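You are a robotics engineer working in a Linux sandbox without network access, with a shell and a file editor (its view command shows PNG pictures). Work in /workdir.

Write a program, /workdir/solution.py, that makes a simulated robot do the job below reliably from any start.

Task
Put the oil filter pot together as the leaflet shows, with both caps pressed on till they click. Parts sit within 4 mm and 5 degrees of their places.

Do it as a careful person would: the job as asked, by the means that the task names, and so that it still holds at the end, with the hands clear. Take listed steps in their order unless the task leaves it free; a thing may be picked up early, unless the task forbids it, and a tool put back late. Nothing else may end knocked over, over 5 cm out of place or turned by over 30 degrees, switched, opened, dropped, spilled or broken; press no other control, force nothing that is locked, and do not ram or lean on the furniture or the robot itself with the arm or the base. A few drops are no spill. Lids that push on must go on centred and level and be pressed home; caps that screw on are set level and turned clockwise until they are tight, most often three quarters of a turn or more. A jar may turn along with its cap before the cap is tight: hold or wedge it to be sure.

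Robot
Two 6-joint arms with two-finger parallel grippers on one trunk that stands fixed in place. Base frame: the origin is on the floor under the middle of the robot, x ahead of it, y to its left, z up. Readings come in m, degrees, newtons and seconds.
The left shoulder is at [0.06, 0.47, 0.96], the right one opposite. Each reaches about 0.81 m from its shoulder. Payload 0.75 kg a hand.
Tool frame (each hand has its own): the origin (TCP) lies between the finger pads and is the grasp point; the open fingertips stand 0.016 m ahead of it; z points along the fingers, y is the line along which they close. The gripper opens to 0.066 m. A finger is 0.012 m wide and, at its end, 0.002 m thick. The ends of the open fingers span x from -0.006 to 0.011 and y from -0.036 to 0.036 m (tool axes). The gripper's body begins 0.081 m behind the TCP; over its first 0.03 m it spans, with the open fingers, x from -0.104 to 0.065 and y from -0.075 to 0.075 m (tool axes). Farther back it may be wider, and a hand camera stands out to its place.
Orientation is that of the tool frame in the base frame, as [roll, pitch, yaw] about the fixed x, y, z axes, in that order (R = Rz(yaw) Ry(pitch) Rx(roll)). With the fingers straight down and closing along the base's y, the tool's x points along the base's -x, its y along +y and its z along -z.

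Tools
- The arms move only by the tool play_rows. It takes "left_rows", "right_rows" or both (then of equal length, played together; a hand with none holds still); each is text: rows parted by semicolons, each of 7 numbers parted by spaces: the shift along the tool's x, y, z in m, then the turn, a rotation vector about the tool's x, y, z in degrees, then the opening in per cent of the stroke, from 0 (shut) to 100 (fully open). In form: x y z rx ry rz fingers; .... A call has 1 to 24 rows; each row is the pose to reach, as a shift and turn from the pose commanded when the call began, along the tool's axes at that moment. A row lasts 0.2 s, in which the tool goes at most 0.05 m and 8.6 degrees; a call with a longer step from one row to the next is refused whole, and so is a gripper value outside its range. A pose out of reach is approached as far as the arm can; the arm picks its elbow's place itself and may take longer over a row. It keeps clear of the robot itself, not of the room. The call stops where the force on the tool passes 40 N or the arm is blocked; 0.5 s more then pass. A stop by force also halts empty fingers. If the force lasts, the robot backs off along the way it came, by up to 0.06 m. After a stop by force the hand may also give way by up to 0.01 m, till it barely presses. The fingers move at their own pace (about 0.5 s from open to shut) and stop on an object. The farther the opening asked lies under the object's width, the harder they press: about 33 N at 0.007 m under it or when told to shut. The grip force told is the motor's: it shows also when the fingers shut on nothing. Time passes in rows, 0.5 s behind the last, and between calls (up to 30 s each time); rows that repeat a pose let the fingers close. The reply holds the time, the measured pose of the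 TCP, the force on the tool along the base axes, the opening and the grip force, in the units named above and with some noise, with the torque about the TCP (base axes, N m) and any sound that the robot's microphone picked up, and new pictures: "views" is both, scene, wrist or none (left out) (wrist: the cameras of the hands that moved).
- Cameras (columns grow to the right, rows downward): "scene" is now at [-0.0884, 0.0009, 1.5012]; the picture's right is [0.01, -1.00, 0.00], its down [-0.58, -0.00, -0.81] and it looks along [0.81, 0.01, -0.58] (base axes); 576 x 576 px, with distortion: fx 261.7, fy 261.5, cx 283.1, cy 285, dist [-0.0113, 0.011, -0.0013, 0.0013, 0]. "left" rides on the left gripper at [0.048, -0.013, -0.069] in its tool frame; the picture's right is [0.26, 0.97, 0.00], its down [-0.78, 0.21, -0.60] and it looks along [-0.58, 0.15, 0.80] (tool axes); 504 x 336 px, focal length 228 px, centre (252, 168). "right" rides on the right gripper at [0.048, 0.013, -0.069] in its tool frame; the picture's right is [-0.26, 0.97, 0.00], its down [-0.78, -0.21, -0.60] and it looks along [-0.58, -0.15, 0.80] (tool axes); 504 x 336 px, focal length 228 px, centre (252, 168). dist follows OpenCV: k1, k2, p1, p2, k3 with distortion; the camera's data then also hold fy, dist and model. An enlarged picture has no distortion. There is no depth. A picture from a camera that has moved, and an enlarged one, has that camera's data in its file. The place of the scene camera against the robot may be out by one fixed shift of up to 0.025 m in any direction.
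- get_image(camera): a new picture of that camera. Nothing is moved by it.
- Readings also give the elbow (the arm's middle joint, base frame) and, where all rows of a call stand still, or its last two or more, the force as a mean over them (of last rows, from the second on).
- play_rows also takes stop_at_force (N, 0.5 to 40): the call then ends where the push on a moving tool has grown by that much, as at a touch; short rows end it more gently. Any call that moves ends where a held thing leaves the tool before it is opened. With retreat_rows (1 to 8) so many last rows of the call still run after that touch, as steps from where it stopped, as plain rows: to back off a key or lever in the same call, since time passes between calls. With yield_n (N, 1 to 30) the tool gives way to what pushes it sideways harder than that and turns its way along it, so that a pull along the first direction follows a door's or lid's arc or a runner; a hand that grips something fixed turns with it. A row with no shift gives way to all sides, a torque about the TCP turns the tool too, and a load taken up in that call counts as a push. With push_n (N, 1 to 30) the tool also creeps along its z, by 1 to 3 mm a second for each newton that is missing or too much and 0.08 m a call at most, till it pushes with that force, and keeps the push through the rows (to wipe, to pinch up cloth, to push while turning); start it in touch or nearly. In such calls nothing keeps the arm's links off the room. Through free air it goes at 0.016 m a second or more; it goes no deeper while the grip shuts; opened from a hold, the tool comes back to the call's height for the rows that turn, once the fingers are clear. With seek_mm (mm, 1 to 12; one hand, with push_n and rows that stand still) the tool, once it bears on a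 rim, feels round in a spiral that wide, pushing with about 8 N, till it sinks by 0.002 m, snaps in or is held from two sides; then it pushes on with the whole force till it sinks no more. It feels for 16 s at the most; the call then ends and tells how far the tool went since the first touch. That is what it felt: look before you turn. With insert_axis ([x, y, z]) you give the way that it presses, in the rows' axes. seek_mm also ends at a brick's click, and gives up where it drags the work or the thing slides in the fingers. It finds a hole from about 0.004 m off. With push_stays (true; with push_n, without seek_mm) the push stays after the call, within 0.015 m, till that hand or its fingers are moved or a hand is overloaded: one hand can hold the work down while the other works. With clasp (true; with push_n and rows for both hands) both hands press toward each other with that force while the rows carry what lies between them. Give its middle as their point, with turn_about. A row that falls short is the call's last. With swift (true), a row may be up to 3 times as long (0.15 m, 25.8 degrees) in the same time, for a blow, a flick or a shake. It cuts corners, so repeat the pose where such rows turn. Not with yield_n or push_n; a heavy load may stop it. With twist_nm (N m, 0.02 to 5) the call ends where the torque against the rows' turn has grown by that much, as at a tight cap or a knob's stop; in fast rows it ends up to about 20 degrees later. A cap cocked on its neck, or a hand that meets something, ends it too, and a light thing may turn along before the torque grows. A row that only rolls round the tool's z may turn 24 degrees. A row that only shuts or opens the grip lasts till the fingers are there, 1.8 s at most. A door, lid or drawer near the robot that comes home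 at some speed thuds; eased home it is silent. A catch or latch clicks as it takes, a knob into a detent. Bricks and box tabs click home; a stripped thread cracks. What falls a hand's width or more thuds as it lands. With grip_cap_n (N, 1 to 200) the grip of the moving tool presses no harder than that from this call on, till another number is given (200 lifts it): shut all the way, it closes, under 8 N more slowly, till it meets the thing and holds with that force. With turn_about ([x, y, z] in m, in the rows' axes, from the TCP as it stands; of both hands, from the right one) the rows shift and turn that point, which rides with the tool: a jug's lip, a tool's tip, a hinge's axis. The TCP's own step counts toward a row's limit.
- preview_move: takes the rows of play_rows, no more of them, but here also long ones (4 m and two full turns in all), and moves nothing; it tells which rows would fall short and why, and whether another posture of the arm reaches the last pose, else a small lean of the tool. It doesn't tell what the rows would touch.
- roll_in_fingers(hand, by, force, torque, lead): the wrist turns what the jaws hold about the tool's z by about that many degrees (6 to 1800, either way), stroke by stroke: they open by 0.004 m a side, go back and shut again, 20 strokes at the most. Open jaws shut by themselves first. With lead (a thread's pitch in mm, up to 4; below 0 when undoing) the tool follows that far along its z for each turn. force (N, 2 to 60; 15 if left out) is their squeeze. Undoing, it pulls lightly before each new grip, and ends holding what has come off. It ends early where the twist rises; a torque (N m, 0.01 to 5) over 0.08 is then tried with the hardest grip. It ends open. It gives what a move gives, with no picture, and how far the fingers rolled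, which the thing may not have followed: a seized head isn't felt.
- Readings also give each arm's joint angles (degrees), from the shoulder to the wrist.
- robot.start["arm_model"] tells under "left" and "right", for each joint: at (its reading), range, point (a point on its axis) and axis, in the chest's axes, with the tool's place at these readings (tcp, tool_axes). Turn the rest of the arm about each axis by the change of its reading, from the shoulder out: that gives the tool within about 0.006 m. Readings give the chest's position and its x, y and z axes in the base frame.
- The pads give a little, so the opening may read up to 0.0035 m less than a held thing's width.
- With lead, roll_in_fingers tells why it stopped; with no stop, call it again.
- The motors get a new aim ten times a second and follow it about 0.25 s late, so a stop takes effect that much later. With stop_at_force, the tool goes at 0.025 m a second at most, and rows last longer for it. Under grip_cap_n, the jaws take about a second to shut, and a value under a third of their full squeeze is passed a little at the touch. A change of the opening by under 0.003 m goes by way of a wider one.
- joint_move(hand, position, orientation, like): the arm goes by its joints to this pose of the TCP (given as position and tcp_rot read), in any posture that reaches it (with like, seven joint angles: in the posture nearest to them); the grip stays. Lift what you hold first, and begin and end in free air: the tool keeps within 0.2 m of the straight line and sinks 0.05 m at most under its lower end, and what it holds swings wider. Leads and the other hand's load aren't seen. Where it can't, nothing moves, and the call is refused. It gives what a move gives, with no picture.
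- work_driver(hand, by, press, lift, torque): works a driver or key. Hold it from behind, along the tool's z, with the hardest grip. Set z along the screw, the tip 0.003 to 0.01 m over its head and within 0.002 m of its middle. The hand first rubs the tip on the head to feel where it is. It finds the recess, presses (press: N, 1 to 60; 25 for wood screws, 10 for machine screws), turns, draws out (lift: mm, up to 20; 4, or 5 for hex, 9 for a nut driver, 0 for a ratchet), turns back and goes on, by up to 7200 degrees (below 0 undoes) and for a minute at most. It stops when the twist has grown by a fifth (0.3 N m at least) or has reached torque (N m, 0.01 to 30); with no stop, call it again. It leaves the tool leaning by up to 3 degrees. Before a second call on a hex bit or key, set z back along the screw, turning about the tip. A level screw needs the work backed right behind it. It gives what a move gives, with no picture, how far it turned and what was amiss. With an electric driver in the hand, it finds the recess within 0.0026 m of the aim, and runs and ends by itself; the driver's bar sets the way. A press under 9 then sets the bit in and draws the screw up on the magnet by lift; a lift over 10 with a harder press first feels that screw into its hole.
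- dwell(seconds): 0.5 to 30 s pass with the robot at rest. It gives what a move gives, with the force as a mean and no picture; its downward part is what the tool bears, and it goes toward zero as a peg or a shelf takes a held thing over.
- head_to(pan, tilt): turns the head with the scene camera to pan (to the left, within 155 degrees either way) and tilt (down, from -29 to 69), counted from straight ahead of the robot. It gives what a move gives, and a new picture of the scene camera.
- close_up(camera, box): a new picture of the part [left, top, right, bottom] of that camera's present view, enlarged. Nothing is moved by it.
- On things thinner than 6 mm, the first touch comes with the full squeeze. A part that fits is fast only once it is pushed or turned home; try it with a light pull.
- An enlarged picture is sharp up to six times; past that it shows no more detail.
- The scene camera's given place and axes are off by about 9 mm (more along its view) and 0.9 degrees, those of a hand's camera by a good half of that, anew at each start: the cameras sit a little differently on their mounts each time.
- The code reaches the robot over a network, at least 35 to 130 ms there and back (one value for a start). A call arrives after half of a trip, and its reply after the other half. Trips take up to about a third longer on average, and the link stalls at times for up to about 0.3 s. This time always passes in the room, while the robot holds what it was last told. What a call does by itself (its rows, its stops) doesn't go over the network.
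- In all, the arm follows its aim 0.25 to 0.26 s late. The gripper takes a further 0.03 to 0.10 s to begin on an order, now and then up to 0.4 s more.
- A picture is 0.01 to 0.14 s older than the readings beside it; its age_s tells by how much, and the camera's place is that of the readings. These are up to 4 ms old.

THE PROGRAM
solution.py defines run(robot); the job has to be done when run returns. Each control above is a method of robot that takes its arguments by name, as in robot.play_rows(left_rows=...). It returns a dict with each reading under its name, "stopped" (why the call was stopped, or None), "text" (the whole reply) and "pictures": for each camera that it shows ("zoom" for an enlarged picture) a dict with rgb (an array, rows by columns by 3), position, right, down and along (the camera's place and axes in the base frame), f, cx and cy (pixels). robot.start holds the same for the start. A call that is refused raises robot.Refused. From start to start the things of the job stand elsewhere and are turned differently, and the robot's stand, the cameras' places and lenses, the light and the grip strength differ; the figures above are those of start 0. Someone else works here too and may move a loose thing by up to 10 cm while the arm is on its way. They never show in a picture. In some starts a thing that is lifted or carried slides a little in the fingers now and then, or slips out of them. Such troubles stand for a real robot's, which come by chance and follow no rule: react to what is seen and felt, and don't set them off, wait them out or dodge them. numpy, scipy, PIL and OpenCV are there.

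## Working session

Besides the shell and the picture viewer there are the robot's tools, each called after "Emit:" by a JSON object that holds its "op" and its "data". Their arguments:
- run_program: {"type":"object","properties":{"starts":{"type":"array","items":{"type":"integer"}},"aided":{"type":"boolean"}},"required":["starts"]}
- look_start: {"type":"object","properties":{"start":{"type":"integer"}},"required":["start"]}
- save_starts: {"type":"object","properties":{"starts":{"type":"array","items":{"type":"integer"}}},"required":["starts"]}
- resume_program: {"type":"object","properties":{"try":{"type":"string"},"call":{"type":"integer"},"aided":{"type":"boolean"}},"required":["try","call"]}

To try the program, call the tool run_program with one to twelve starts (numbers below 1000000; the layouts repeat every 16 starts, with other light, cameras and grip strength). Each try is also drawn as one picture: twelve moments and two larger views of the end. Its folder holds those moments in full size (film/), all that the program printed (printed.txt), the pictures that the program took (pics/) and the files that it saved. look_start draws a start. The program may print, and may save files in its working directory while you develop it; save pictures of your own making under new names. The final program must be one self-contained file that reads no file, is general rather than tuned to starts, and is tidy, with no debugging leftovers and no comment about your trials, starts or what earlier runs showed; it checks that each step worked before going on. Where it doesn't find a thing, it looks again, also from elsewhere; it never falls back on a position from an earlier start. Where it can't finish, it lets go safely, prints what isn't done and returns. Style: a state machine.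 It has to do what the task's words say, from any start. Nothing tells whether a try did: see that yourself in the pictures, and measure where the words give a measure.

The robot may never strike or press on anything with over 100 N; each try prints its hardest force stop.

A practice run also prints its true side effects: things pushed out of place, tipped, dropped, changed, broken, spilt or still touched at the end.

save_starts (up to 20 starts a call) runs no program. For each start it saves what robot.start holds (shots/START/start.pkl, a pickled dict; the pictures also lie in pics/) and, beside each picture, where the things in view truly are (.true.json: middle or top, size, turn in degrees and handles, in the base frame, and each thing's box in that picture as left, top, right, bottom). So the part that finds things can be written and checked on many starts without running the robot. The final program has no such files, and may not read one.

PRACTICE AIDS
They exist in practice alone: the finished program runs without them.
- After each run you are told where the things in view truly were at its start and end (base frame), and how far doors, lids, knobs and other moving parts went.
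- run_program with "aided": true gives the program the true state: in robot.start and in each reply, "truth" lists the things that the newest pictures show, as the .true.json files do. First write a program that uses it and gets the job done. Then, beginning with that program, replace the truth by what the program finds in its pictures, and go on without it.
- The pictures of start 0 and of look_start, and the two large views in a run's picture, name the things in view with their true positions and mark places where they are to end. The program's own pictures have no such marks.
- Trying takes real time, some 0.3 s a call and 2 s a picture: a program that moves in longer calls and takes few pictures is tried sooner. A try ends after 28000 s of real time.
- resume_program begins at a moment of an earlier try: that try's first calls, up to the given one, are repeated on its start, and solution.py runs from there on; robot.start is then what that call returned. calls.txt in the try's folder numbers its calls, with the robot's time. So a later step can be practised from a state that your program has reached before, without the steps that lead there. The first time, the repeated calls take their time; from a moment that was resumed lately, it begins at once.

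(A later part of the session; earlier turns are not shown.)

```bash
cd /workdir && cat src/55_scene.py src/50_finding.py
```

```text
# ---------------------------------------------------------------- the scene

class Scene:
    """What is known of the board and of the parts, and the means to find it out.

    fitted lists the parts that are in place. The pose of a lost part only tells where it was last.
    """

    def __init__(self, hands):
        self.hands = hands
        self.poses, self.fitted, self.lost = {}, [], set()
        self.board, self.wood, self.surveyed = None, {}, []

    @property
    def pending(self):
        return [name for name in SEATS if name not in self.fitted]

    @property
    def crown(self):
        """The uppermost large part of the pot as it stands."""
        return [name for name in ['pot', *self.fitted] if name in LARGE][-1]

    def partner(self, hand):
        return next(other for other in self.hands if other is not hand)

    def place(self, name):
        return self.poses[name][:3, 3]

    @property
    def unsure(self):
        return self.lost.union(self.fitted if 'pot' in self.lost else ())

    def others(self, *names):
        return [((ROAMING if name in self.unsure else SHAPES)[name], pose)
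                for name, pose in self.poses.items() if name not in names]

    def sure_others(self, *names):
        return self.others(*names, *self.unsure)

    def before(self, view, *names):
        """What may stand before these parts in a view."""
        return self.sure_others(*names) + view.bystanders

    def put(self, name, pose):
        self.poses[name] = pose
        self.lost.discard(name)
        self.poses.update({part: seat_pose(self.poses['pot'], part) for part in self.fitted})

    def fit(self, name):
        self.fitted.append(name)
        self.put(name, seat_pose(self.poses['pot'], name))

    def supposing(self, name, pose):
        """A copy of the scene with one part elsewhere."""
        scene = copy(self)
        scene.poses, scene.fitted, scene.lost = dict(self.poses), list(self.fitted), set(self.lost)
        scene.put(name, pose)
        return scene

    # -- the first survey

    def find_large(self, views):
        """Find the large parts, and calibrate the arms on them."""
        rough = [s for view in views for name in LARGE for s in rough_sightings(view, name)]
        stands = {}
        while rough:
            def company(seed):
                near = [s for s in rough if s.name == seed.name and level_distance(s.pose, seed.pose) < 0.06]
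                return list({s.view: s for s in sorted(near, key=lambda s: s.score)}.values())[::-1]
            group = max(map(company, rough), key=lambda group: sum(s.score ** 3 for s in group))
            stands[group[0].name] = group
            rough = [s for s in rough if s.name not in stands and level_distance(s.pose, group[0].pose) > 0.1]
        for reach in (7, 4, None):
            stands = {name: group for name, group in stands.items() if group}
            if not stands:
                return
            places = calibrate(self.hands, list(stands.values()))
            self.poses = {name: frame(place) for name, place in zip(stands, places)}
            for view in views:
                view.pose = view.hand.true_pose(view.joints) @ view.hand.mount
            if reach:
                stands = {name: self.sightings(views, name, reach) for name in stands}

    def sightings(self, views, name, reach):
        found, pose = [], self.poses[name]
        others = [(BODIES[other], p) for other, p in self.poses.items() if other != name]
        for view in views:
            if np.linalg.norm(pose[:3, 3] - view.eye) < SIGHT + 0.05:
                fit = settle_on_edges(view, BODIES[name], pose, pose, [0.02] * 3 + [6, 6, 1], others, reach)
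                if fit.support > 0.55 and fit.seen > 0.45:
                    found.append(Sighting(view, name, fit))
        return found

    def find_spout(self, views, habit=0.0):
        """Turn the pot's model until spout and handle lie where the pictures show them, the one red and the other not.

        habit is what it counts for that the pot has kept its turn.
        """
        shape, angles = SHAPES['pot'], np.arange(0, 360, 2)
        spout, handle = (sample_line(a, b, 8)[0] for a, b, _ in shape.tubes[1::2])
        scores = habit * np.exp(-(wrap(angles - bearing(self.poses['pot'][:, 0])) / 12) ** 2)
        for view in (view for view in views if np.linalg.norm(self.place('pot') - view.eye) < SIGHT + 0.05):
            crown = self.poses[self.crown]
            fit = refine(view, BODIES[self.crown], crown, 0.008, 0.5, self.before(view, self.crown))
            place = self.place('pot') + (fit.pose - crown)[:3, 3] * (fit.support > 0.55 and fit.seen > 0.4)
            others = self.before(view, 'pot') + [(BODIES['pot'], frame(place))]
            for k, angle in enumerate(angles):
                pose = frame(place, about_z(angle))
                points, tangents = join(side_lines(shape.tubes, apply(inverse(pose), view.eye), 0.006))
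                points = apply(pose, np.vstack([spout, handle, points]))
                free = unhidden(view, points, others)
                wrong = is_red(view.rgb[view.index(view.project(points[:16]))].T.astype(float)) != (np.arange(16) < 8)
                scores[k] -= 0.03 * np.sum(wrong & free[:16])
                if free[16:].any():
                    scores[k] += free[16:].mean() * view.edge_scores(
                        points[16:][free[16:]], tangents[free[16:]] @ pose[:3, :3].T, np.zeros((1, 3)), 1)[0]
        note('spout', angles[scores.argmax()], scores.max().round(2), scores[np.abs(wrap(angles - angles[scores.argmax()])) > 20].max().round(2))
        self.put('pot', frame(self.place('pot'), about_z(angles[scores.argmax()])))

    def find_board(self, views):
        """Lay the board's rectangle where it is brighter inside than just outside, on both sides."""
        cell, best = 0.0025, -np.inf
        across, along = span(0.25, cell), span(0.75, 4 * cell)
        wide, long, strip = int(2 * BOARD_HALF[0] / cell), int(2 * BOARD_HALF[1] / 4 / cell), 6
        for yaw in span(3, 0.5):
            origin = frame((*self.place('pot')[:2], BOARD_Z), about_z(yaw))
            light = top_view(views, apply(origin, lattice(across, along, [0]))).reshape(len(across), -1)
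            sides, ends = steps_in(light, strip), steps_in(light.T, 3).T
            sides = cv2.boxFilter(sides, -1, (long, 1), normalize=False)
            ends = cv2.boxFilter(ends, -1, (1, wide), normalize=False) / 4
            near, far = np.roll(sides, wide // 2, 0), -np.roll(sides, -wide // 2, 0)
            scores = near + far + 2 * np.minimum(near, far) + 2 * (np.roll(ends, long // 2, 1) - np.roll(ends, -long // 2, 1))
            scores[np.abs(across) > 0.1] = scores[:, np.abs(along) > 0.2] = -np.inf
            if scores.max() > best:
                i, j = np.unravel_index(scores.argmax(), scores.shape)
                best, self.board = scores.max(), origin @ frame((across[i], along[j], 0))

    def learn_colours(self, views):
        """The board's colour in each camera is the measure for all others."""
        points = apply(self.board, lattice(span(0.085, 0.017), span(0.45, 0.015), [0]))
        for hand in self.hands:
            colours = [view.colours(points[unhidden(view, points, self.others())]) for view in views if view.hand is hand]
            self.wood[hand.side] = np.median(np.vstack(colours), 0) + 1

    def chances(self, name, spots):
        """How likely a lost part is at each spot: near where it was last, or where the first pictures didn't reach."""
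        chances = 0.02 + 0.05 * (np.abs(apply(inverse(self.board), spots)[:, 0]) < 0.16)
        if name in self.poses:
            away = np.linalg.norm((spots - self.place(name))[:, :2], axis=1)
            return chances + np.interp(away, (0.02, 0.05, 0.11, 0.15), (8, 1, 1, 0))
        for view in self.surveyed:
            chances[unhidden(view, spots, self.sure_others()) & (np.linalg.norm(spots - view.eye, axis=1) < SIGHT)] *= 0.5
        return chances

    # -- loose parts

    def resting_places(self, name, step, around=None, radius=None):
        """The ways a part can lie, as (rotation, feet): flat on board or counter, or aslant on the board's edge.

        A part that is fitted goes wherever the pot can.
        """
        shape, height = (BODIES['pot'], home_height(name) * MM) if name in self.fitted else (BODIES[name], 0)
        if around is None:
            feet = work_area(step, [BOARD_Z])
        else:
            feet = lattice(around[0] + span(radius, step), around[1] + span(radius, step), [BOARD_Z])
        out = (np.abs(apply(inverse(self.board), feet)[:, :2]) - BOARD_HALF).max(1)
        ways = [(np.eye(3), np.vstack([feet[out < 0.008],
                                       feet[out > shape.foot_radius - 0.01] - UP * (BOARD_Z - COUNTER_Z)]))]
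        for side in (1, -1):
            for tilt in (15, 20, 26, 33, 41) if name in SMALL else (6, 8, 11):
                angle = np.radians(tilt)
                out = (BOARD_Z - COUNTER_Z) / np.tan(angle) - shape.foot_radius * np.cos(angle)
                if -0.004 < out < shape.foot_radius:
                    feet = lattice(side * (BOARD_HALF[0] + out + span(0.009, step)), span(BOARD_HALF[1], step),
                                   [COUNTER_Z - BOARD_Z + shape.foot_radius * np.sin(angle)])
                    ways.append((self.board[:3, :3] @ about_y(side * tilt), apply(self.board, feet)))
        for rotation, feet in ways:
            feet = feet[apply(inverse(self.board), feet)[:, 0] > -0.145]
            if around is not None:
                feet = feet[np.linalg.norm(feet[:, :2] - around[:2], axis=1) < radius]
            for other, pose in self.sure_others(name):
                feet = feet[other.distance(apply(inverse(pose), feet + UP * 0.008)) > 0.5 * min(shape.radius, 0.03)]
            if len(feet):
                yield rotation, feet + rotation[:, 2] * height

    def recognise(self, view, name, around=None, radius=None):
        """The fits of a part in a view that have its outline and its colour, the best first."""
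        shape, others = BODIES[name], self.before(view, name)
        view = view if around is None else view.coarse(around, shape.ripple)
        pixel = 0.0015 if around is None else view.pixel_size(around)
        step = float(np.clip(5 * pixel, 0.001, 0.003))
        slack = int(np.clip(round(0.6 * step / pixel), 1, 4))
        poses, scores = [], []
        for rotation, feet in self.resting_places(name, step, around, radius):
            feet, score = sweep(view, shape, feet, rotation, slack)
            best = peaks(feet, score, 5, shape.radius / 2)
            poses += [frame(feet[i], rotation) for i in best]
            scores += list(score[best])
        fits = [settle_on_edges(view, shape, poses[i], poses[i], [0.004, 0.004, 0.002, 2.5, 2.5, 1], others, 2 * slack + 2)
                for i in peaks(np.reshape(poses, (-1, 4, 4))[:, :3, 3], np.array(scores), 5, 0.003)]
        return sorted((fit for fit in fits if self.accepts(view, name, fit)), key=lambda fit: -fit.score)

    def pinpoint(self, view, name, pose):
        """A part's pose in a view that shows closely where it is expected; None if it isn't there."""
        poses = [fit.pose for fit in self.recognise(view, name, pose[:3, 3], 0.02)[:1]] + [pose]
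        fits = [refine(view, BODIES[name], start, 0.005, 1.5, self.before(view, name)) for start in poses]
        fits = [fit for fit in fits if fit.support > 0.55 and self.accepts(view, name, fit)]
        if not fits:
            return None
        found = max(fits, key=lambda fit: fit.score).pose
        return frame(found[:3, 3], turn_onto(pose[:3, 2], found[:3, 2]) @ pose[:3, :3])

    def accepts(self, view, name, fit):
        return fit.support > 0.45 and fit.least > 0.2 and fit.seen > 0.4 and self.looks_like(view, name, fit.pose)

    def looks_like(self, view, name, pose):
        paint = paint_of(view, name, pose, self.before(view, name))
        if paint is None:
            return name == 'pot'
        if name in LARGE:
            return is_red(paint[0]) == (name in ('pot', 'lid'))
        (red, green, blue), speckle = paint[0] / self.wood[view.hand.side], paint[1]
        if speckle > 0.25:
            return name == 'support disc' and blue > red
        return {'felt ring': green > 0.85 and blue > red,
                'cartridge': green < 0.85 and blue > red,
                'clamp cap': red > 0.7 and blue < 0.75 * red and green > 0.45 * red,
                'spout cap': green < 0.9 and blue > 0.9 * red}.get(name, False)

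    def find_small(self, views, name):
        """Put a small part where the most views agree on it. It counts as lost unless they show it clearly."""
        fits, most = [], 0.0
        for view in views:
            fits.append(self.recognise(view, name))
            for fit in (fit for group in fits for fit in group):
                votes = 0.01 * fit.score + sum(
                    max([other.score ** 3 for other in group if level_distance(other.pose, fit.pose) < 0.012], default=0)
                    for group in fits)
                if votes > most:
                    best, most = fit, votes
            if most > 1:
                break
        if most > 0.1:
            self.poses[name] = best.pose
        if most < 0.35:
            self.lost.add(name)
        note('votes', name, len(fits), round(most, 2))


def top_view(views, points):
    """The mean logarithm of the brightness with which the views show these points; nan where none does."""
    total, count = np.zeros(len(points)), np.zeros(len(points))
    for view in views:
        pixels = view.project(points)
        shown = view.shows(pixels) & (np.linalg.norm(points - view.eye, axis=1) < SIGHT + 0.1)
        total[shown] += np.log(view.rgb[view.index(pixels[shown])][:, 1] + 20.0)
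        count += shown
    return np.where(count > 0, total / np.maximum(count, 1), np.nan)


def steps_in(light, strip):
    """How much brighter the strip after each row is than the strip before it."""
    rise = sum(np.roll(light, -k, 0) - np.roll(light, k, 0) for k in range(1, strip + 1)) / strip
    return np.clip(np.nan_to_num(rise), -0.6, 0.6)


# ---------------------------------------------------------------- finding things in pictures

BOARD_HALF = np.array([0.1, 0.47])
WORK_AREA = np.array([(0.22, -0.56), (0.74, 0.72)])
SIGHT = 0.5
# A circle on each part, as radius and height in mm, that shows its colour.
PAINT = {'pot': (66.2, 90), 'bowl': (63.5, 72.5), 'strainer': (61.5, 17), 'lid': (61.5, 11), 'support disc': (21.5, 9.5),
         'felt ring': (18, 10.5), 'cartridge': (17, 18.5), 'clamp cap': (10, 14.5), 'spout cap': (6, 18.5)}


def unhidden(view, points, others):
    """Which points show in the view, given the (shape, pose) of the things that may stand before them."""
    free = view.shows(view.project(points))
    for shape, pose in others:
        back = inverse(pose)
        free[free] = ~shape.blocks(apply(back, points[free]), apply(back, view.eye), 1.5 * MM)
    return free


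def visible_outline(view, shape, others=()):
    def outline(pose):
        points, tangents = shape.edges(apply(inverse(pose), view.eye), 4 * view.pixel_size(pose[:3, 3]))
        free = unhidden(view, apply(pose, points), others)
        return points[free], tangents[free], free.mean() if len(free) else 0.0
    return outline


def settle_on_edges(view, shape, start, expected, spread, others=(), reach=4):
    reaches = [r for r in (14, 10, 7, 5, 4, 3) if r <= reach] + [2, 2]
    return fit_outline(view, visible_outline(view, shape, others), start, expected, spread, reaches)


def refine(view, shape, expected, error, tilt, others):
    """Fit a body that lies within some error (m) and tilt (degrees) of where it is expected."""
    view = view.coarse(expected[:3, 3], shape.ripple)
    points, tangents, _ = visible_outline(view, shape, others)(expected)
    if len(points) < 12:
        return Fit(expected)
    points, tangents = apply(expected, points), tangents @ expected[:3, :3].T
    middle = points.mean(0)
    pixel, axes = view.pixel_size(middle), turn_onto(UP, unit(middle - view.eye))
    slack = int(np.clip(round(error / pixel / 12), 1, 3))
    deep = 2 * slack * pixel * np.linalg.norm(middle - view.eye) / shape.radius
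    across = span(error, 1.5 * slack * pixel)
    shifts = lattice(across, across, span(error, deep)) @ axes.T
    scores = view.edge_scores(points, tangents, shifts, slack) - 0.08 * (shifts ** 2).sum(1) / error ** 2
    fits = [settle_on_edges(view, shape, shifted(expected, shifts[i]), expected, [error] * 3 + [tilt, tilt, 1], others,
                            2 * slack + 3) for i in peaks(shifts @ axes[:, :2], scores, 2, 5 * slack * pixel)]
    return max(fits, key=lambda fit: fit.support)


def pose_vector(pose):
    """Place and tilt of a turned body."""
    return np.r_[pose[:3, 3], np.degrees([-pose[1, 2], pose[0, 2]])]


def combine(expected, spreads, sightings):
    """The poses of some bodies in one arm's frame that agree best with the sightings of both hands' cameras.

    sightings holds (index of the body, its radius, the eye, the fit, whether that eye is the other arm's).
    """
    count, centre = len(expected), expected[0][:3, 3]
    information = np.diag(1 / np.r_[np.ravel(spreads), [0.008] * 3, [0.8] * 2] ** 2)
    pull = np.zeros(len(information))
    for index, radius, eye, fit, foreign in sightings:
        ray, lever = fit.pose[:3, 3] - eye, fit.pose[:3, 3] - centre
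        noise = fit.covariance[:5, :5] + np.diag(np.array([0.25 * MM] * 3 + [0.3] * 2) ** 2)
        noise[:3, :3] += np.outer(ray, ray) * (0.2 * MM / radius) ** 2
        design = np.zeros((5, len(pull)))
        design[:, 5 * index:5 * index + 5] = np.eye(5)
        if foreign:
            design[:, -5:] = np.eye(5)
            design[:3, -2:] = np.radians(np.cross(np.eye(3)[:2], lever)).T
        weight = design.T @ np.linalg.inv(noise)
        information += weight @ design
        pull += weight @ (pose_vector(fit.pose) - pose_vector(expected[index]))
    steps = np.linalg.solve(information, pull).reshape(-1, 5)[:count]
    return [frame(pose[:3, 3] + step[:3], turn([*step[3:], 0]) @ pose[:3, :3]) for pose, step in zip(expected, steps)]


def paint_of(view, name, pose, others=()):
    """Median colour of a part's face, and how speckled it is; None where it doesn't show."""
    local, eye = circle(*np.array(PAINT[name]) * MM, 72), apply(inverse(pose), view.eye)
    faces = unit(local * [1, 1, 0]) if name == 'pot' else UP
    points = apply(pose, local[~SHAPES[name].blocks(local, eye, -0.4 * MM) & ((unit(eye - local) * faces).sum(1) > 0.2)])
    colours = view.colours(points[unhidden(view, points, others)])
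    if len(colours) < 8:
        return None
    light = colours.sum(1)
    return np.median(colours, 0) + 1, np.percentile(np.abs(light[2:] - light[:-2]), 80) / (np.percentile(light, 80) + 30)


def sweep(view, shape, feet, rotation, slack):
    """Score a shape's outline at each of these places. Gives the places that are in sight, and their scores.

    The edges that run across the outline's length are scored apart, so that a straight line doesn't pass for it.
    """
    tops = feet + rotation[:, 2] * shape.height
    feet = feet[view.frames(view.project(tops), -10) & (np.linalg.norm(tops - view.eye, axis=1) < SIGHT)]
    tiles = np.floor(feet[:, :2] / 0.07) @ [1000, 1]
    scores = np.zeros(len(feet))
    for tile in np.unique(tiles):
        middle = feet[tiles == tile].mean(0)
        points, tangents = shape.edges(rotation.T @ (view.eye - middle), 3 * view.pixel_size(middle))
        keep = np.linspace(0, len(points) - 1, min(len(points), 56)).astype(int)
        points, tangents = points[keep] @ rotation.T, tangents[keep] @ rotation.T
        normals = view.normals(points + middle, tangents)[1]
        order = np.argsort(np.abs(normals @ np.linalg.eigh(normals.T @ normals)[1][:, 1]))
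        across, along = (view.edge_scores(points[group], tangents[group], feet[tiles == tile], slack)
                         for group in np.split(order, [len(order) // 3]))
        scores[tiles == tile] = (across + along + 2 * np.minimum(across, along)) / 4
    return feet, scores


def work_area(step, heights):
    return lattice(*[np.arange(low, high, step) for low, high in WORK_AREA.T], heights)


def is_red(colour):
    return colour[0] > 0.9 * (colour[1] + colour[2])


def rough_sightings(view, name):
    """Where a large part may stand in a view whose camera pose isn't calibrated yet."""
    shape = BODIES[name]
    feet, scores = sweep(view, shape, work_area(0.006, BOARD_Z + span(0.036, 0.012)), np.eye(3), 2)
    found = []
    for i in peaks(feet[:, :2], scores, 4, 0.02):
        if scores[i] < 0.2:
            break
        fit = settle_on_edges(view, shape, frame(feet[i]), frame(feet[i]), [0.02] * 3 + [6, 6, 1], reach=7)
        paint = paint_of(view, name, fit.pose) if fit.support > 0.55 and fit.seen > 0.5 else None
        if paint and is_red(paint[0]) == (name in ('pot', 'lid')) and abs(fit.pose[2, 3] - BOARD_Z) < 0.04 \
                and angle_between(fit.pose[:3, 2], UP) < 11:
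            found.append(Sighting(view, name, fit))
    return found


class Sighting:
    """A part as one picture shows it. It keeps its place before the camera when the arm is calibrated anew."""

    def __init__(self, view, name, fit):
        self.view, self.name, self.fit = view, name, fit
        self.before_camera = inverse(view.pose) @ fit.pose
        self.score = fit.score

    @property
    def pose(self):
        return self.view.pose @ self.before_camera


def calibrate(hands, stands):
    """Find the errors of the joint readings by which each part stands level on the board in all of its sightings.

    stands holds a list of sightings for each part. Gives the parts' places.
    """
    arm_noise = np.diag(np.array([1.5 * MM] * 3 + [0.5] * 2) ** 2)
    whiten = {s: np.linalg.cholesky(np.linalg.inv(s.fit.covariance[:5, :5] + arm_noise)).T for g in stands for s in g}
    spread = np.tile([2.5] * 6 + [4 * MM] * 3, len(hands))

    def misfits(x):
        errors = dict(zip(hands, (x[:len(spread)] * spread).reshape(-1, 9)))
        rows = [x[:len(spread)]]
        for group, place in zip(stands, x[len(spread):].reshape(-1, 2)):
            for s in group:
                hand = s.view.hand
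                pose = hand.true_pose(s.view.joints, errors[hand]) @ hand.mount @ s.before_camera
                off = whiten[s] @ (pose_vector(pose) - (*place, BOARD_Z, 0, 0))
                rows.append(off / (1 + off @ off / 12) ** 0.25)
        return np.concatenate(rows)

    start = np.r_[np.concatenate([hand.errors for hand in hands]) / spread,
                  np.ravel([group[0].pose[:2, 3] for group in stands])]
    x = least_squares(misfits, start, x_scale='jac', max_nfev=15).x
    for hand, errors in zip(hands, (x[:len(spread)] * spread).reshape(-1, 9)):
        hand.errors = errors
    return [np.array([*place, BOARD_Z]) for place in x[len(spread):].reshape(-1, 2)]
```

```bash
cd /workdir && cat src/70_plans.py src/25_leaflet.py
```

```text
# ---------------------------------------------------------------- how each part is taken and carried

@dataclass(frozen=True)
class Handling:
    """In mm: the width that is gripped and the opening for it, the heights on the part that the fingertips may have,
    the top of the gripped face, how far back the hand waits, and how far from the part's axis it grips."""
    width: float
    opening: float
    tips: tuple
    top: float
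    back_off: float = 45
    offsets: tuple = (0,)


HANDLING = {
    'pot': Handling(3.3, 30, (98,), 124.5, 60, (-63.9, 63.9)),
    'bowl': Handling(12, 30, (28, 34), 46, 65),
    'support disc': Handling(54, 66, (1.2,), 9),
    'felt ring': Handling(54, 66, (1.2,), 10),
    'cartridge': Handling(53.5, 66, (3,), 18),
    'clamp cap': Handling(34, 52, (3,), 14),
    'strainer': Handling(13.4, 34, (10, 15), 30, 55),
    'lid': Handling(29.4, 50, (36,), 51),
    'spout cap': Handling(23, 43, (4,), 18),
}
TURNS = np.array([frame(rotation=about_z(angle)) for angle in range(0, 360, 10)])
# Ways of working are compared by their cost in lean, reach and room. One that costs more than this is awkward.
AWKWARD = 9


@dataclass
class Option:
    """A hand with the tool's pose on a part, what one end of a carry costs with these, and the part's pose there."""
    cost: float
    hand: Hand
    grip: np.ndarray
    pose: np.ndarray


@dataclass
class Plan:
    """A part to be carried: by which hand, with which pose in it, from and to which pose, and whether to its seat."""
    name: str
    hand: Hand
    in_hand: np.ndarray
    start: np.ndarray
    goal: np.ndarray
    final: bool
    cost: float

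    @classmethod
    def of(cls, name, pick, goal, final, cost):
        return cls(name, pick.hand, inverse(pick.grip), pick.pose, goal, final, cost)

    @property
    def part(self):
        """The part's pose while it is held."""
        return self.hand.pose @ self.in_hand

    @property
    def hold(self):
        return Option(0, self.hand, inverse(self.in_hand), self.part)

    def swivels(self):
        """Poses that the held part may have if it has turned between the fingers."""
        pinch = frame((PINCH_X, 0, TIP_Z / 2))
        return [self.hand.pose @ pinch @ frame(rotation=about_y(angle)) @ inverse(pinch) @ self.in_hand for angle in span(36, 12)]

    def tool_for(self, pose):
        return pose @ inverse(self.in_hand)


def cheapest(choices):
    return min((choice for choice in choices if choice and choice.cost < np.inf), key=lambda c: c.cost, default=None)


@lru_cache(maxsize=None)
def grips(name):
    """The tool's poses in a part's frame, each to be turned about its axis, with what their lean costs."""
    handling, found = HANDLING[name], []
    for lean, tip, offset in product(range(-30, 56, 5), handling.tips, handling.offsets):
        rotation, angle = tool_rotation(0, lean), np.radians(lean)
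        lead = np.clip((handling.top - tip) / 2 * np.tan(angle), -5, 5)
        on_part = np.array([0, offset, tip + (5 - abs(lead)) * abs(np.sin(angle))]) * MM
        found.append((frame(on_part - rotation @ (PINCH_X + lead * MM, 0, TIP_Z), rotation),
                      ((lean - 2) / 22) ** 2 + (tip - handling.tips[0]) / 4))
    return sorted(found, key=lambda option: option[1])


def backed_off(tools, name, share=1.0):
    return shifted(tools, unit(UP - tools[..., :3, 2]) * HANDLING[name].back_off * MM * share)


def strain(scene, hand, name, stages, bodies):
    """What each of some short ways of the tool costs in reach and in room; infinite where it can't be done.

    stages holds the tool poses of all the ways, first at their lower ends and last at their upper ones.
    """
    leeways = np.minimum(hand.leeway(stages[0]), hand.leeway(stages[-1]))
    costs = np.where(leeways > -1, np.interp(leeways, (-1, 2, 14), (12, 2.6, 0)), np.inf)
    for index, tools in enumerate(stages):
        able = costs < np.inf
        if able.any():
            rooms = clearance(scene, hand, tools[able], HANDLING[name].opening * MM, bodies)
            cramped = np.interp(rooms / MM, (0, 3, 10 + 4 * index), (9, 1.4 - 0.25 * index, 0))
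            costs[able] += np.where(rooms > 0, cramped, np.inf)
    return costs


def pick_costs(scene, hand, name, tools):
    return strain(scene, hand, name, [backed_off(tools, name, share) for share in (0, 0.45, 1)], scene.others())


def easiest_pick(scene, hand, name, grip):
    poses = scene.poses[name] @ TURNS
    costs = pick_costs(scene, hand, name, poses @ grip)
    return Option(costs.min(), hand, grip, poses[costs.argmin()])


def easiest_fit(scene, hand, name, grip):
    """The easiest way to bring a part to its seat with this grip. A ring is let go as low as the fingers have room."""
    seat, pot = SEATS[name], scene.poses['pot']
    earlier = list(SEATS)[:list(SEATS).index(name)]
    bodies = scene.others(*earlier, name) + [(SHAPES[other], seat_pose(pot, other)) for other in earlier if other in LARGE]
    height = seat.home
    if seat.release:
        heights = np.r_[np.arange(seat.home + 3, seat.release, 3), seat.release]
        skin = apply(grip, hand_shape(round(STROKE / MM)).skin)
        rooms = [SHAPES['bowl'].distance(skin + UP * (h - SEATS['bowl'].home) * MM).min() for h in heights]
        height = next((h for h, room in zip(heights, rooms) if room > 3.5 * MM), seat.release)
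    poses = seat_pose(pot, name, height) @ TURNS
    stages = [raised(poses @ grip, share * (seat.entry + HEADROOM - height) * MM) for share in (0, 0.45, 1)]
    costs = strain(scene, hand, name, stages, bodies)
    return Option(costs.min() + (height - seat.home) / 25, hand, grip, poses[costs.argmin()])


def options(easiest, scene, name):
    """The ways to pick a part, or to fit it, with their lean counted in; the easiest first."""
    found = []
    for (grip, leaning), hand in product(grips(name), scene.hands):
        found.append(easiest(scene, hand, name, grip))
        found[-1].cost += leaning
    return sorted((option for option in found if option.cost < np.inf), key=lambda option: option.cost)


def onward(scene, name, ways, share=1.0):
    """Which of these ways is the easiest when it also has to reach the part where it lies: the sum, the way, the pick."""
    best = np.inf, None, None
    for way in ways:
        if way.cost >= best[0]:
            break
        pick = easiest_pick(scene, way.hand, name, way.grip)
        if way.cost + share * pick.cost < best[0]:
            best = way.cost + share * pick.cost, way, pick
    return best


def pot_way(scene, pose):
    """The poses through which the pot slides to this one."""
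    return [blend(scene.poses['pot'], pose, share) for share in np.linspace(0, 1, 7)]


def free_spots(name, scene, pot=None):
    """The places on the board where a part would stand free, also of the pot's way to a pose, and the room round each."""
    radius = SHAPES[name].radius
    spots = apply(scene.board, lattice(span(BOARD_HALF[0] - 0.6 * radius - 0.02, 0.02), span(0.42, 0.02), [0]))
    bodies = scene.others(name) + [(SHAPES['pot'], pose) for pose in ([] if pot is None else pot_way(scene, pot))]
    skins = np.vstack([apply(pose, shape.skin) for shape, pose in bodies])
    rooms = np.linalg.norm(spots[:, None, :2] - skins[:, :2], axis=2).min(1) - radius
    return spots[rooms > 0.012], rooms[rooms > 0.012]


def plan_direct(scene, name):
    """The easiest way to bring a part to its seat in one go."""
    best = None
    for (grip, leaning), hand in product(grips(name), scene.hands):
        if best and leaning + 1.5 > best.cost:
            break
        fit = easiest_fit(scene, hand, name, grip)
        if fit.cost < np.inf:
            pick = easiest_pick(scene, hand, name, grip)
            best = cheapest([best, Plan.of(name, pick, fit.pose, True, pick.cost + fit.cost + leaning)])
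    return best


def plan_relay(scene, later, name, picks):
    """The easiest way to put a part by, on a spot from which it can go to its seat once the scene is as it is later."""
    fits, best = options(easiest_fit, later, name) if picks else [], None
    if not fits:
        return None
    spots, rooms = free_spots(name, scene, later.poses['pot'])
    reach = np.max([np.linalg.norm((spots - way.hand.shoulder)[:, :2], axis=1) for way in (picks[0], fits[0])], 0)
    merits = np.minimum(rooms, 0.06) - 2 * np.maximum(reach - 0.52, 0) - 0.1 * np.linalg.norm(spots - scene.place(name), axis=1)
    for spot in (frame(spots[k]) for k in peaks(spots, merits, 8, 0.03)):
        if best and best.cost < picks[0].cost + fits[0].cost + 1.5:
            break
        second = onward(later.supposing(name, spot), name, fits)[0]
        if second + picks[0].cost < (best.cost if best else np.inf):
            first, pick, down = onward(scene.supposing(name, spot), name, picks, 0.5)
            best = cheapest([best, pick and Plan.of(name, pick, down.pose, False, first + second)])
    return best


def plan_part(scene, name, content=AWKWARD):
    """The easiest way to bring a part to its seat; unless that is easy enough, to a spot from which it goes better."""
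    direct = plan_direct(scene, name)
    if direct and direct.cost < content:
        return direct
    relay = plan_relay(scene, scene, name, options(easiest_pick, scene, name))
    return relay if relay and (not direct or relay.cost + 2.5 < direct.cost) else direct


def plan_held(scene, plan):
    """Where the part that a hand holds can go with the grip that it has."""
    fit = easiest_fit(scene, plan.hand, plan.name, plan.hold.grip)
    if fit.cost < np.inf:
        return Plan.of(plan.name, plan.hold, fit.pose, True, fit.cost)
    return plan_relay(scene, scene, plan.name, [plan.hold])


def plan_set_aside(scene, plan):
    """The nearest free spot for the part that a hand holds; failing that, the one that it came from."""
    spots = free_spots(plan.name, scene)[0]
    for spot in spots[np.argsort(np.linalg.norm(spots - plan.start[:3, 3], axis=1))][:40]:
        down = easiest_pick(scene.supposing(plan.name, frame(spot)), plan.hand, plan.name, plan.hold.grip)
        if down.cost < AWKWARD:
            return Plan.of(plan.name, plan.hold, down.pose, False, down.cost)
    return Plan.of(plan.name, plan.hold, plan.start, False, AWKWARD)


# -- the pot is slid to where the arms can reach into it and get at every part

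def at_its_turn(scene, name):
    """The scene as it will be when this part is next."""
    scene = scene.supposing('pot', scene.poses['pot'])
    for earlier in scene.pending[:scene.pending.index(name)]:
        scene.fit(earlier)
    return scene


def plan_pot(scene, pose):
    """The easiest way to slide the empty pot to another pose."""
    best, later = None, scene.supposing('pot', pose)
    for (grip, leaning), hand in product(grips('pot'), scene.hands):
        if best and leaning > best.cost:
            break
        costs = sum(pick_costs(then, hand, 'pot', then.poses['pot'] @ TURNS @ grip) for then in (scene, later)) + leaning
        grip = TURNS[costs.argmin()] @ grip
        best = cheapest([best, Plan('pot', hand, inverse(grip), scene.poses['pot'], pose, False, costs.min())])
    return best


def in_the_way(scene, pose):
    """The loose parts that the pot would come too near on its way to this pose."""
    backs = np.array([inverse(on_way) for on_way in pot_way(scene, pose)])
    rooms = {name: SHAPES['pot'].distance(apply_each(backs @ scene.poses[name], SHAPES[name].skin)).min(1)
             for name in scene.pending}
    return [name for name, room in rooms.items() if room.min() < min(0.014, room[0] - 0.002)]


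def pot_places(scene, boxed_in):
    """Poses for the pot on the board, the most promising first. Parts that are hard to pick must not lie behind it."""
    pot = scene.poses['pot']
    hands = sorted(scene.hands, key=lambda hand: np.linalg.norm(hand.shoulder - scene.place('bowl')))
    along = apply(inverse(scene.board), pot[:3, 3])[1]
    spots = apply(scene.board, lattice(span(0.038, 0.038), along + span(0.25, 0.025), [0]))

    def hides(pose, name):
        away = min((scene.place(name)[:2] - hand.shoulder[:2] for hand in hands), key=np.linalg.norm)
        stretch = max(np.linalg.norm(away) - 0.55, 0)
        return np.linalg.norm(scene.place(name)[:2] - 0.4 * stretch * unit(away) - pose[:2, 3]) < 0.11 + 0.25 * stretch

    def bother(pose):
        filling, covering = (np.linalg.norm((pose[:3, 3] - hand.shoulder)[:2]) for hand in hands)
        distance, angle = separation(pose, pot)
        return 35 * max(filling - 0.54, 0) + 12 * np.clip(covering - 0.63, 0, 0.08) + 4 * distance + angle / 60 \
            + 1.5 * len(in_the_way(scene, pose)) + sum(hides(pose, name) * (1 + 9 * (name in boxed_in)) for name in SMALL)

    return sorted((frame(spot, about_z(bearing(pot[:, 0]) + yaw)) for spot in spots for yaw in span(25, 25)), key=bother)


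def rehearse(scene, pose, names, picks):
    """What fitting the parts would cost with the pot at a pose, and the relays that must come before it goes there.

    picks holds the ways to pick each part now, or is None if the pot stays. A part that can't be fitted is put first
    in names.
    """
    total, relays, blocking = 0, [], in_the_way(scene, pose) if picks else []
    for name in list(names):
        later = at_its_turn(scene.supposing('pot', pose), name)
        plan = None if name in blocking else plan_part(later, name)
        if picks and not (plan and plan.cost < AWKWARD):
            relay = plan_relay(scene, later, name, picks[name])
            plan = cheapest([plan, relay])
            relays += [relay] * (plan is relay)
        if not plan or plan.cost > (AWKWARD if plan.final else AWKWARD + 7):
            names.insert(0, names.pop(names.index(name)))
            return np.inf, []
        total += plan.cost + 2 * (not plan.final)
    return total, relays


def plan_clearing(scene, names, places):
    """A move of the pot to one of these places, after which one of these parts is easy to pick."""
    for pose, name in product(places, names):
        picks = [] if in_the_way(scene, pose) else options(easiest_pick, scene.supposing('pot', pose), name)
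        move = plan_pot(scene, pose) if picks and picks[0].cost < AWKWARD else None
        if move and move.cost < AWKWARD:
            return move
    return None


def plan_ahead(scene, intended):
    """What has to be moved next, before the bowl goes in, so that every part can be fitted; and where the pot is to
    stand in the end. A pose that was intended for it before is kept if it will do. Gives no plan if none helps."""
    names, courses = scene.pending, []
    if rehearse(scene, scene.poses['pot'], names, None)[0] < np.inf:
        return None, None
    picks = {name: options(easiest_pick, scene, name) for name in names}
    boxed_in = [name for name in names if not picks[name] or picks[name][0].cost > AWKWARD]
    places = pot_places(scene, boxed_in)[:40]
    for pose in [intended] * (intended is not None) + places:
        cost, relays = rehearse(scene, pose, names, picks)
        move = plan_pot(scene, pose) if cost < np.inf else None
        courses += [(cost + move.cost, [*relays, move][0], pose)] if move else []
        if len(courses) == (1 if pose is intended else 3):
            break
    return min(courses, key=lambda course: course[0])[1:] if courses else (plan_clearing(scene, boxed_in, places), None)


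# ---------------------------------------------------------------- the leaflet: what goes where, in which order

@dataclass(frozen=True)
class Seat:
    """The part that takes another, and how much play that one has on it. Heights are those of its foot above the pot's
    foot, in mm: when it is home, when it first could touch, and the highest from which it may slide home by itself."""
    host: str
    play: float
    home: float
    entry: float
    release: float = None
    out: float = 0


SEATS = {
    'bowl': Seat('pot', 8, 55.5, 124.5),
    'support disc': Seat('bowl', 3.5, 59.5, 107.8, 100),
    'felt ring': Seat('bowl', 3.5, 68.5, 107.8, 100),
    'cartridge': Seat('bowl', 3.5, 78.5, 107.8, 100),
    'clamp cap': Seat('bowl', 3.2, 97, 107.8),
    'strainer': Seat('bowl', 5, 114, 127.5),
    'lid': Seat('strainer', 1.8, 123.4, 130.5),
    'spout cap': Seat('spout', 2, 102, SPOUT_TOP, out=SPOUT_OUT),
}
LARGE = ('pot', 'bowl', 'strainer', 'lid')
SMALL = ('support disc', 'felt ring', 'cartridge', 'clamp cap', 'spout cap')
CAPS = ('clamp cap', 'spout cap')
# How far above its entry a part is brought in, in mm.
HEADROOM = 20


def home_height(name):
    return SEATS[name].home if name in SEATS else 0


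def seat_pose(pot, name, height=None):
    return pot @ frame(np.array([SEATS[name].out, 0, SEATS[name].home if height is None else height]) * MM)
```

```bash
cd /workdir && cat src/40_arm.py src/45_hand.py src/60_routes.py
```

```text
# ---------------------------------------------------------------- the arms

UPPER_ARM, FOREARM, WRIST_TO_TCP, CRANK = 0.3059, 0.3, 0.1997, 11.31
STROKE = 0.066
DEAD_BAND = np.array([0.08, 0.65, 0.25, 0.05, 0.12, 0.05])
JOINT_LIMITS = np.array([(-172, -100, CRANK + 20, -172, 5, -172), (172, 68, 170, 172, 124, 172)])


def tool_rotation(azimuth, lean):
    """Fingers down, leaning toward the azimuth, with the camera on the opposite side."""
    return about_z(azimuth) @ about_y(180 - lean)


class Trouble(Exception):
    """The job can't go on."""


class Dropped(Exception):
    """A hand has lost what it held."""


class Link:
    """The robot with its latest readings, the sounds that it has heard, and the gap of each hand that holds a thing."""

    def __init__(self, robot):
        self.robot, self.readings = robot, robot.start
        self.sounds, self.holds = [], {}

    def call(self, control, **arguments):
        try:
            reply = getattr(self.robot, control)(**arguments)
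        except self.robot.Refused as refusal:
            raise Trouble(f'the robot refused a call: {refusal}') from refusal
        self.sounds += str(reply.get('heard', '')).split(', ')
        return reply

    def play(self, **arguments):
        self.readings = self.call('play_rows', **arguments)
        if any(self.readings[f'{side}_finger_gap'] < gap / 2 for side, gap in self.holds.items()):
            self.holds.clear()
            raise Dropped
        return self.readings['stopped']

    @property
    def clicked(self):
        """Whether a cap has clicked on, and has not popped off since."""
        return [sound for sound in ['pop', *self.sounds] if sound in ('snap', 'click', 'pop')][-1] != 'pop'


class Arm:
    """One arm. Poses are true ones: the errors of the joint readings and of the camera's mount are allowed for."""

    def __init__(self, link, side):
        self.link, self.side = link, side
        self.sign = -1 if side == 'left' else 1
        self.shoulder = np.array([0.06, -0.47 * self.sign, 0.96])
        self.given_mount = inverse(self.reading) @ camera_pose(link.readings['pictures'][side])
        self.mount = self.given_mount
        self.errors = np.zeros(9)
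        self.slack = np.zeros(6)
        self.opening = STROKE

    # -- kinematics

    def forward(self, joints):
        """The tool's pose at these joint angles."""
        waist = about_z(self.sign * joints[0])
        elbow = self.shoulder + waist @ about_y(joints[1] + CRANK)[:, 2] * UPPER_ARM
        forearm = waist @ about_y(joints[1] + joints[2])
        tool = forearm @ about_z(self.sign * joints[3]) @ about_y(joints[4]) @ about_z(self.sign * joints[5])
        return frame(elbow + forearm[:, 2] * FOREARM + tool[:, 2] * WRIST_TO_TCP, tool)

    def solve(self, poses):
        """Joint angles for tool poses; out of reach, the elbow comes out straight."""
        x, y, z = np.moveaxis(self.wrist(poses) - self.shoulder, -1, 0)
        length = np.minimum(np.sqrt(x * x + y * y + z * z), UPPER_ARM + FOREARM - 1e-6)
        waist, line = np.arctan2(y, x), np.arctan2(np.hypot(x, y), z)
        upper, fore = (np.arccos(np.clip((a * a + length ** 2 - b * b) / (2 * a * length), -1, 1))
                       for a, b in ((UPPER_ARM, FOREARM), (FOREARM, UPPER_ARM)))
        ahead, side, up = np.moveaxis(poses[..., :3, :3], (-2, -1), (0, 1))
        ahead, side = np.cos(waist) * ahead + np.sin(waist) * side, np.cos(waist) * side - np.sin(waist) * ahead
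        c, s = np.cos(line + fore), np.sin(line + fore)
        across, along = c * ahead - s * up, s * ahead + c * up
        angles = np.stack([self.sign * waist, line - upper, upper + fore, self.sign * np.arctan2(side[2], across[2]),
                           np.arccos(np.clip(along[2], -1, 1)), self.sign * np.arctan2(along[1], -along[0])], -1)
        return np.degrees(angles) + [0, -CRANK, CRANK, 0, 0, 0]

    @staticmethod
    def wrist(poses):
        return poses[..., :3, 3] - WRIST_TO_TCP * poses[..., :3, 2]

    def elbow(self, poses):
        waist, shoulder = np.radians(self.solve(poses)[..., :2] * [self.sign, 1] + [0, CRANK]).T
        upper = np.stack([np.sin(shoulder) * np.cos(waist), np.sin(shoulder) * np.sin(waist), np.cos(shoulder)], -1)
        return self.shoulder + UPPER_ARM * upper

    def true_pose(self, joints, errors=None):
        errors = self.errors if errors is None else errors
        return shifted(self.forward(joints + errors[:6]), errors[6:])

    def joints_for(self, poses):
        """The joint readings at which the tool truly has these poses."""
        return self.solve(shifted(poses, -self.errors[6:])) - self.errors[:6]

    def leeway(self, poses):
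        """How many degrees the joints stay inside their limits at these poses; none with the wrist over the shoulder."""
        joints = self.joints_for(poses)
        stretch = joints[..., 2] + min(self.errors[2], 0) - JOINT_LIMITS[0, 2]
        out = np.linalg.norm((self.wrist(poses) - self.shoulder)[..., :2], axis=-1)
        return np.minimum.reduce([(joints - JOINT_LIMITS[0]).min(-1), (JOINT_LIMITS[1] - joints).min(-1), stretch,
                                  (out - 0.08) * 300])

    # -- readings

    @property
    def reading(self):
        angles = np.delete(self.link.readings[f'{self.side}_joint angles'], 2)
        return frame(self.link.readings[f'{self.side}_position'], self.forward(angles)[:3, :3])

    @property
    def joints(self):
        return self.solve(self.reading)

    @property
    def pose(self):
        return self.true_pose(self.joints)

    @property
    def gap(self):
        return self.link.readings[f'{self.side}_finger_gap']

    @property
    def holding(self):
        return self.side in self.link.holds

    # -- motion. Friction holds a joint still while its command crosses a dead band. slack tells at which side of
    # -- that band each command stands, so that a command that turns round is led across it at once.

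    def play(self, steps, **options):
        """Play these poses, given from the commanded one, as rows. Tells why the call was stopped, if it was."""
        rows = [' '.join(f'{n:.5f}' for n in (*step[:3, 3], *turn_vector(step[:3, :3]), 100 * self.opening / STROKE))
                for step in steps]
        return self.link.play(**{f'{self.side}_rows': '; '.join(rows)}, **options)

    def track(self, way, **options):
        """Lead the joints through these readings, one row each."""
        last = self.joints
        commanded = self.forward(last + DEAD_BAND * self.slack)
        for first in range(0, len(way), 24):
            base, steps = inverse(commanded), []
            for joints in way[first:first + 24]:
                moves = np.abs(joints - last) > 0.1
                self.slack, last = np.where(moves, np.sign(joints - last), self.slack), np.where(moves, joints, last)
                commanded = self.forward(joints + DEAD_BAND * self.slack)
                steps.append(base @ commanded)
            if self.play(steps, **options):
                break
        return self.link.readings['stopped']

    def swing(self, corners):
        """Move the joints evenly from one set of readings to the next."""
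        rows, shares = [], np.linspace(0, 1, 40)
        for a, b in zip([self.joints, *corners], corners):
            way = [self.forward(a + share * (b - a)) for share in shares]
            time = np.cumsum([0] + [max(d / 0.033, angle / 6) + 1e-6 for d, angle in map(separation, way, way[1:])])
            rows += [a + share * (b - a) for share in np.interp(np.linspace(0, time[-1], int(time[-1]) + 3), time, shares)]
        return self.track(rows[1:] + rows[-1:])

    def slide(self, goal, speed=0.06, **options):
        """Move the tool along a straight line."""
        start = self.pose
        distance, angle = separation(start, goal)
        count = int(np.ceil(max(distance / (0.2 * speed), angle / 4, 2)))
        rows = [self.joints_for(blend(start, goal, (k + 1) / count)) for k in range(count)]
        return self.track(rows + rows[-1:], **options)

    def settle(self, goal, within=1.0 * MM, tries=8):
        """Move the tool to a pose near by, and correct it till it is there."""
        for _ in range(tries):
            off = self.pose[:3, 3] - goal[:3, 3]
            if (np.linalg.norm(off * [1, 1, 0.3]) < within and separation(self.pose, goal)[1] < 1.2) or self.slide(goal):
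                break

    def nudge(self, point, shift):
        """Shift a point that rides with the tool sideways by the wrist's joints alone, which stick the least."""
        joints, on_tool, steps = self.joints, apply(inverse(self.pose), point), np.eye(6)[3:5]
        effect = np.array([apply(self.true_pose(joints + step), on_tool) - point for step in steps])[:, :2]
        change = np.linalg.solve(effect @ effect.T + (0.7 * MM) ** 2 * np.eye(2), effect @ shift[:2]) @ steps
        return self.track([joints + change / 2] + [joints + change] * 2)

    def push(self, direction, force, seconds):
        """Press in a direction with some force."""
        axis = [float(n) for n in direction @ self.pose[:3, :3]]
        return self.play([np.eye(4)] * int(seconds / 0.2), push_n=force, insert_axis=axis)

    def open(self, opening=STROKE):
        self.link.holds.pop(self.side, None)
        self.opening = opening
        self.play([np.eye(4)])

    def grip(self, width):
        """Shut the fingers. Tells whether they hold something of about this width."""
        self.opening = 0
        self.play([np.eye(4)])
        if max(width - 5 * MM, width / 4) < self.gap < width + 4 * MM:
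            self.link.holds[self.side] = self.gap
        return self.holding


class Hand(Arm):
    """An arm with its camera and gripper."""

    FOCAL, PICTURE = 227.5, np.array([504, 336])

    @property
    def bodies(self):
        pose = self.pose
        elbow = self.elbow(pose)
        return [(hand_shape(round(self.gap / MM)), pose),
                (FOREARM_SHAPE, frame(elbow, turn_onto(UP, unit(self.wrist(pose) - elbow))))]

    def lens(self):
        """What the camera takes in between the open fingers, in the tool frame."""
        lens = Lens(self.FOCAL, self.PICTURE / 2, self.PICTURE, self.mount)
        for piece in finger_pieces(STROKE):
            lens.hide(piece)
        return lens

    def look(self, points=None, margin=12):
        """A picture, enlarged to these points if there are any."""
        half = self.PICTURE / 2
        if points is not None:
            pixels = np.clip(self.lens().project(apply(inverse(self.pose), points)), 0, self.PICTURE)
            half = half * np.clip(((np.ptp(pixels, axis=0) / 2 + margin) / half).max(), 1 / 6, 1)
        if half[1] > 0.45 * self.PICTURE[1]:
            return self.view_of(self.link.call('get_image', camera=self.side)['pictures'][self.side])
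        half = np.ceil(half[1] / 2) * np.array([3, 2])
        middle = np.rint(np.clip((pixels.min(0) + pixels.max(0)) / 2, half, self.PICTURE - half))
        return self.close_up([int(n) for n in (*(middle - half), *(middle + half))])

    def close_up(self, box):
        return self.view_of(self.link.call('close_up', camera=self.side, box=box)['pictures']['zoom'])

    def view_of(self, picture):
        joints = self.solve(camera_pose(picture) @ inverse(self.given_mount))
        view = View(picture, self.true_pose(joints) @ self.mount, self, joints)
        for piece in finger_pieces(self.gap):
            view.hide(apply(view.tool, piece))
        return view

    def find_fingers(self, view, known):
        """Place the camera on the hand by where it sees the open fingertips. Tells whether it saw them."""
        points, tangents = finger_outline(STROKE)
        view.pose, view.hidden[:] = self.mount, 0
        start = np.eye(4)
        if not known:
            shifts = lattice(span(0.021, 0.0015), span(0.015, 0.0015), span(0.027, 0.0015))
            start = frame(shifts[view.edge_scores(points, tangents, shifts, 2).argmax()])

        def outline(pose):
            shown = view.shows(view.project(apply(pose, points)))
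            return points[shown], tangents[shown], shown.mean()

        fit = fit_outline(view, outline, start, np.eye(4), [0.01] * 6, [5, 4, 3, 2, 2])
        if fit.support > 0.6:
            self.mount = inverse(fit.pose) @ self.mount
        return fit.support > 0.6


# ---------------------------------------------------------------- keeping clear, and choosing where to look from

# Boxes in the board's frame: the counter and the board, both a little low so that fingertips may come near them,
# then the room kept for the low and the tall things behind the board and for the leaflet beside it.
ROOM = np.array([[(-0.14, 1), (-2, 2), (-1, COUNTER_Z - BOARD_Z - 0.004)],
                 [(-0.1, 0.1), (-0.47, 0.47), (-1, -0.004)],
                 [(0.175, 1), (-2, 2), (-1, 0.015)],
                 [(0.27, 1), (-2, 2), (-1, 0.35)],
                 [(-0.1, 0.13), (-1, -0.505), (-1, 0.26)]])


def clearance(scene, hand, tools, gap, bodies, load=None):
    """How far a hand, its forearm and its load stay from the room and from the bodies, at each of the tool poses."""
    shape = hand_shape(round(gap / MM))
    skin = np.vstack([shape.skin] + ([apply(load.in_hand, SHAPES[load.name].skin)] if load else []))
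    padding = np.r_[shape.padding, np.zeros(len(skin) - len(shape.skin)), np.full(6, 0.035)]
    tools = np.asarray(tools)
    points = np.hstack([apply_each(tools, skin), np.linspace(hand.elbow(tools), hand.wrist(tools), 6, axis=1)])
    x, y, z = points = np.ascontiguousarray(points.reshape(-1, 3).T, np.float32)
    bounds, local = list(zip(points.min(1), points.max(1))), into(scene.board, points.T)
    distance = reduce(np.minimum, [box_distance(local, box) for box in ROOM])
    for body, pose in bodies:
        middle, reach = apply(pose, body.middle), float(body.ball + FAR)
        if box_distance(middle, bounds) < reach:
            x0, y0, z0 = middle.tolist()
            near = np.flatnonzero((x - x0) ** 2 + (y - y0) ** 2 + (z - z0) ** 2 < reach ** 2)
            margin = 0.012 if isinstance(body, HandShape) else 0.0
            distance[near] = np.minimum(distance[near], body.distance(into(pose, points.take(near, 1).T)) - margin)
    return np.minimum((distance.reshape(len(tools), -1) - padding).min(1), FAR)


def lifted(hand, pose, height):
    """The joints for a pose so much higher, drawn in toward the shoulder as far as the reach demands."""
    pose = raised(pose, height)
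    inward = unit((hand.shoulder - pose[:3, 3]) * [1, 1, 0])
    poses = np.array([shifted(pose, pull * inward) for pull in sorted(span(0.2, 0.01), key=abs)])
    poses = poses[hand.leeway(poses) > 1]
    return hand.joints_for(poses[0]) if len(poses) else None


def route(scene, hand, goal, bodies, load=None):
    """The lowest way to a pose that keeps clear of the bodies, as its corners' joints, and by how much it does."""
    ends, heights = (hand.pose, goal), (0, 0.04, 0.08, 0.13, 0.19, 0.26)
    gap = hand.gap if load else hand.opening
    at_ends = clearance(scene, hand, ends, gap, bodies, load)
    corners = {(end, height): lifted(hand, ends[end], height) for end in (0, 1) for height in heights[1:]}
    corners.update({(0, 0): hand.joints, (1, 0): hand.joints_for(goal)})

    @lru_cache(maxsize=None)
    def spare(first, second):
        a, b = corners[first], corners[second]
        if a is None or b is None:
            return -np.inf
        if first == second:
            return np.inf
        tools = [hand.true_pose(joints) for joints in np.linspace(a, b, int(np.abs(a - b).max() / 4) + 5)]
        from_ends = np.array([[separation(tool, end)[0] for end in ends] for tool in tools])
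        wanted = np.minimum((at_ends + 0.2 * from_ends).min(1), 0.022) - 0.003
        return (clearance(scene, hand, tools, gap, bodies, load) - wanted).min()

    best, most = None, -np.inf
    for up, down in sorted(((a, b) for a in heights for b in heights), key=lambda pair: sum(pair) + max(pair)):
        way = [(0, 0), (0, up), (1, down), (1, 0)]
        least = min(map(spare, way, way[1:]))
        if least > most:
            best, most = [corners[corner] for corner in list(dict.fromkeys(way))[1:]], least
        if most >= 0:
            break
    return best, most


def visible_from(hand, tools, points, bodies):
    """For each tool pose, which points the hand's camera would see."""
    lens = hand.lens()
    local = np.array([apply(inverse(tool), points) for tool in tools])
    seen = lens.shows(lens.project(local)) & lens.frames(lens.project(local), 15)
    eyes = np.broadcast_to(np.array([apply(tool, lens.eye) for tool in tools])[:, None], local.shape)
    for body, pose in bodies:
        back = inverse(pose)
        seen[seen] = ~body.blocks(apply(back, np.broadcast_to(points, local.shape)[seen]), apply(back, eyes[seen]),
                                  0.5 * MM, 3 * MM)
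    return seen


def viewpoint(scene, hand, points, weights, handy, taken=()):
    """The free tool pose from which a hand's camera sees these points best, near a handy one if it can be.

    taken holds bodies that aren't there yet. Gives the pose's merit, the pose, and which of the points it sees.
    """
    target, partner = np.average(points, 0, weights), scene.partner(hand)
    ray = hand.mount[:3, :3] @ unit(np.array([0, -0.25, 1]))
    tools = np.array([frame(target - rotation @ (distance * ray + hand.mount[:3, 3]), rotation)
                      for rotation in map(tool_rotation, *lattice(range(0, 360, 15), range(-30, 51, 10)).T)
                      for distance in (0.18, 0.23, 0.28, 0.34, 0.44)] + [handy])
    tools = tools[hand.leeway(tools) > np.r_[np.full(len(tools) - 1, 4), 0]]
    if len(tools):
        tools = tools[clearance(scene, hand, tools, STROKE, [*scene.others(), *partner.bodies, *taken]) > 0.015]
    if not len(tools):
        return -np.inf, None, None
    seen = visible_from(hand, tools, points, scene.sure_others() + partner.bodies)
    rays = target - apply_each(tools, hand.mount[None, :3, 3])[:, 0]
    distances, angles = np.array([separation(tool, handy) for tool in tools]).T
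    merits = seen @ weights / weights.sum() - 0.8 * np.linalg.norm(rays, axis=1) - 1.5 * (unit(rays)[:, 2] + 0.7) ** 2 \
        - 0.2 * distances - 0.0004 * angles + 0.08 * (distances == 0)
    best = merits.argmax()
    return merits[best], tools[best], seen[best]
```

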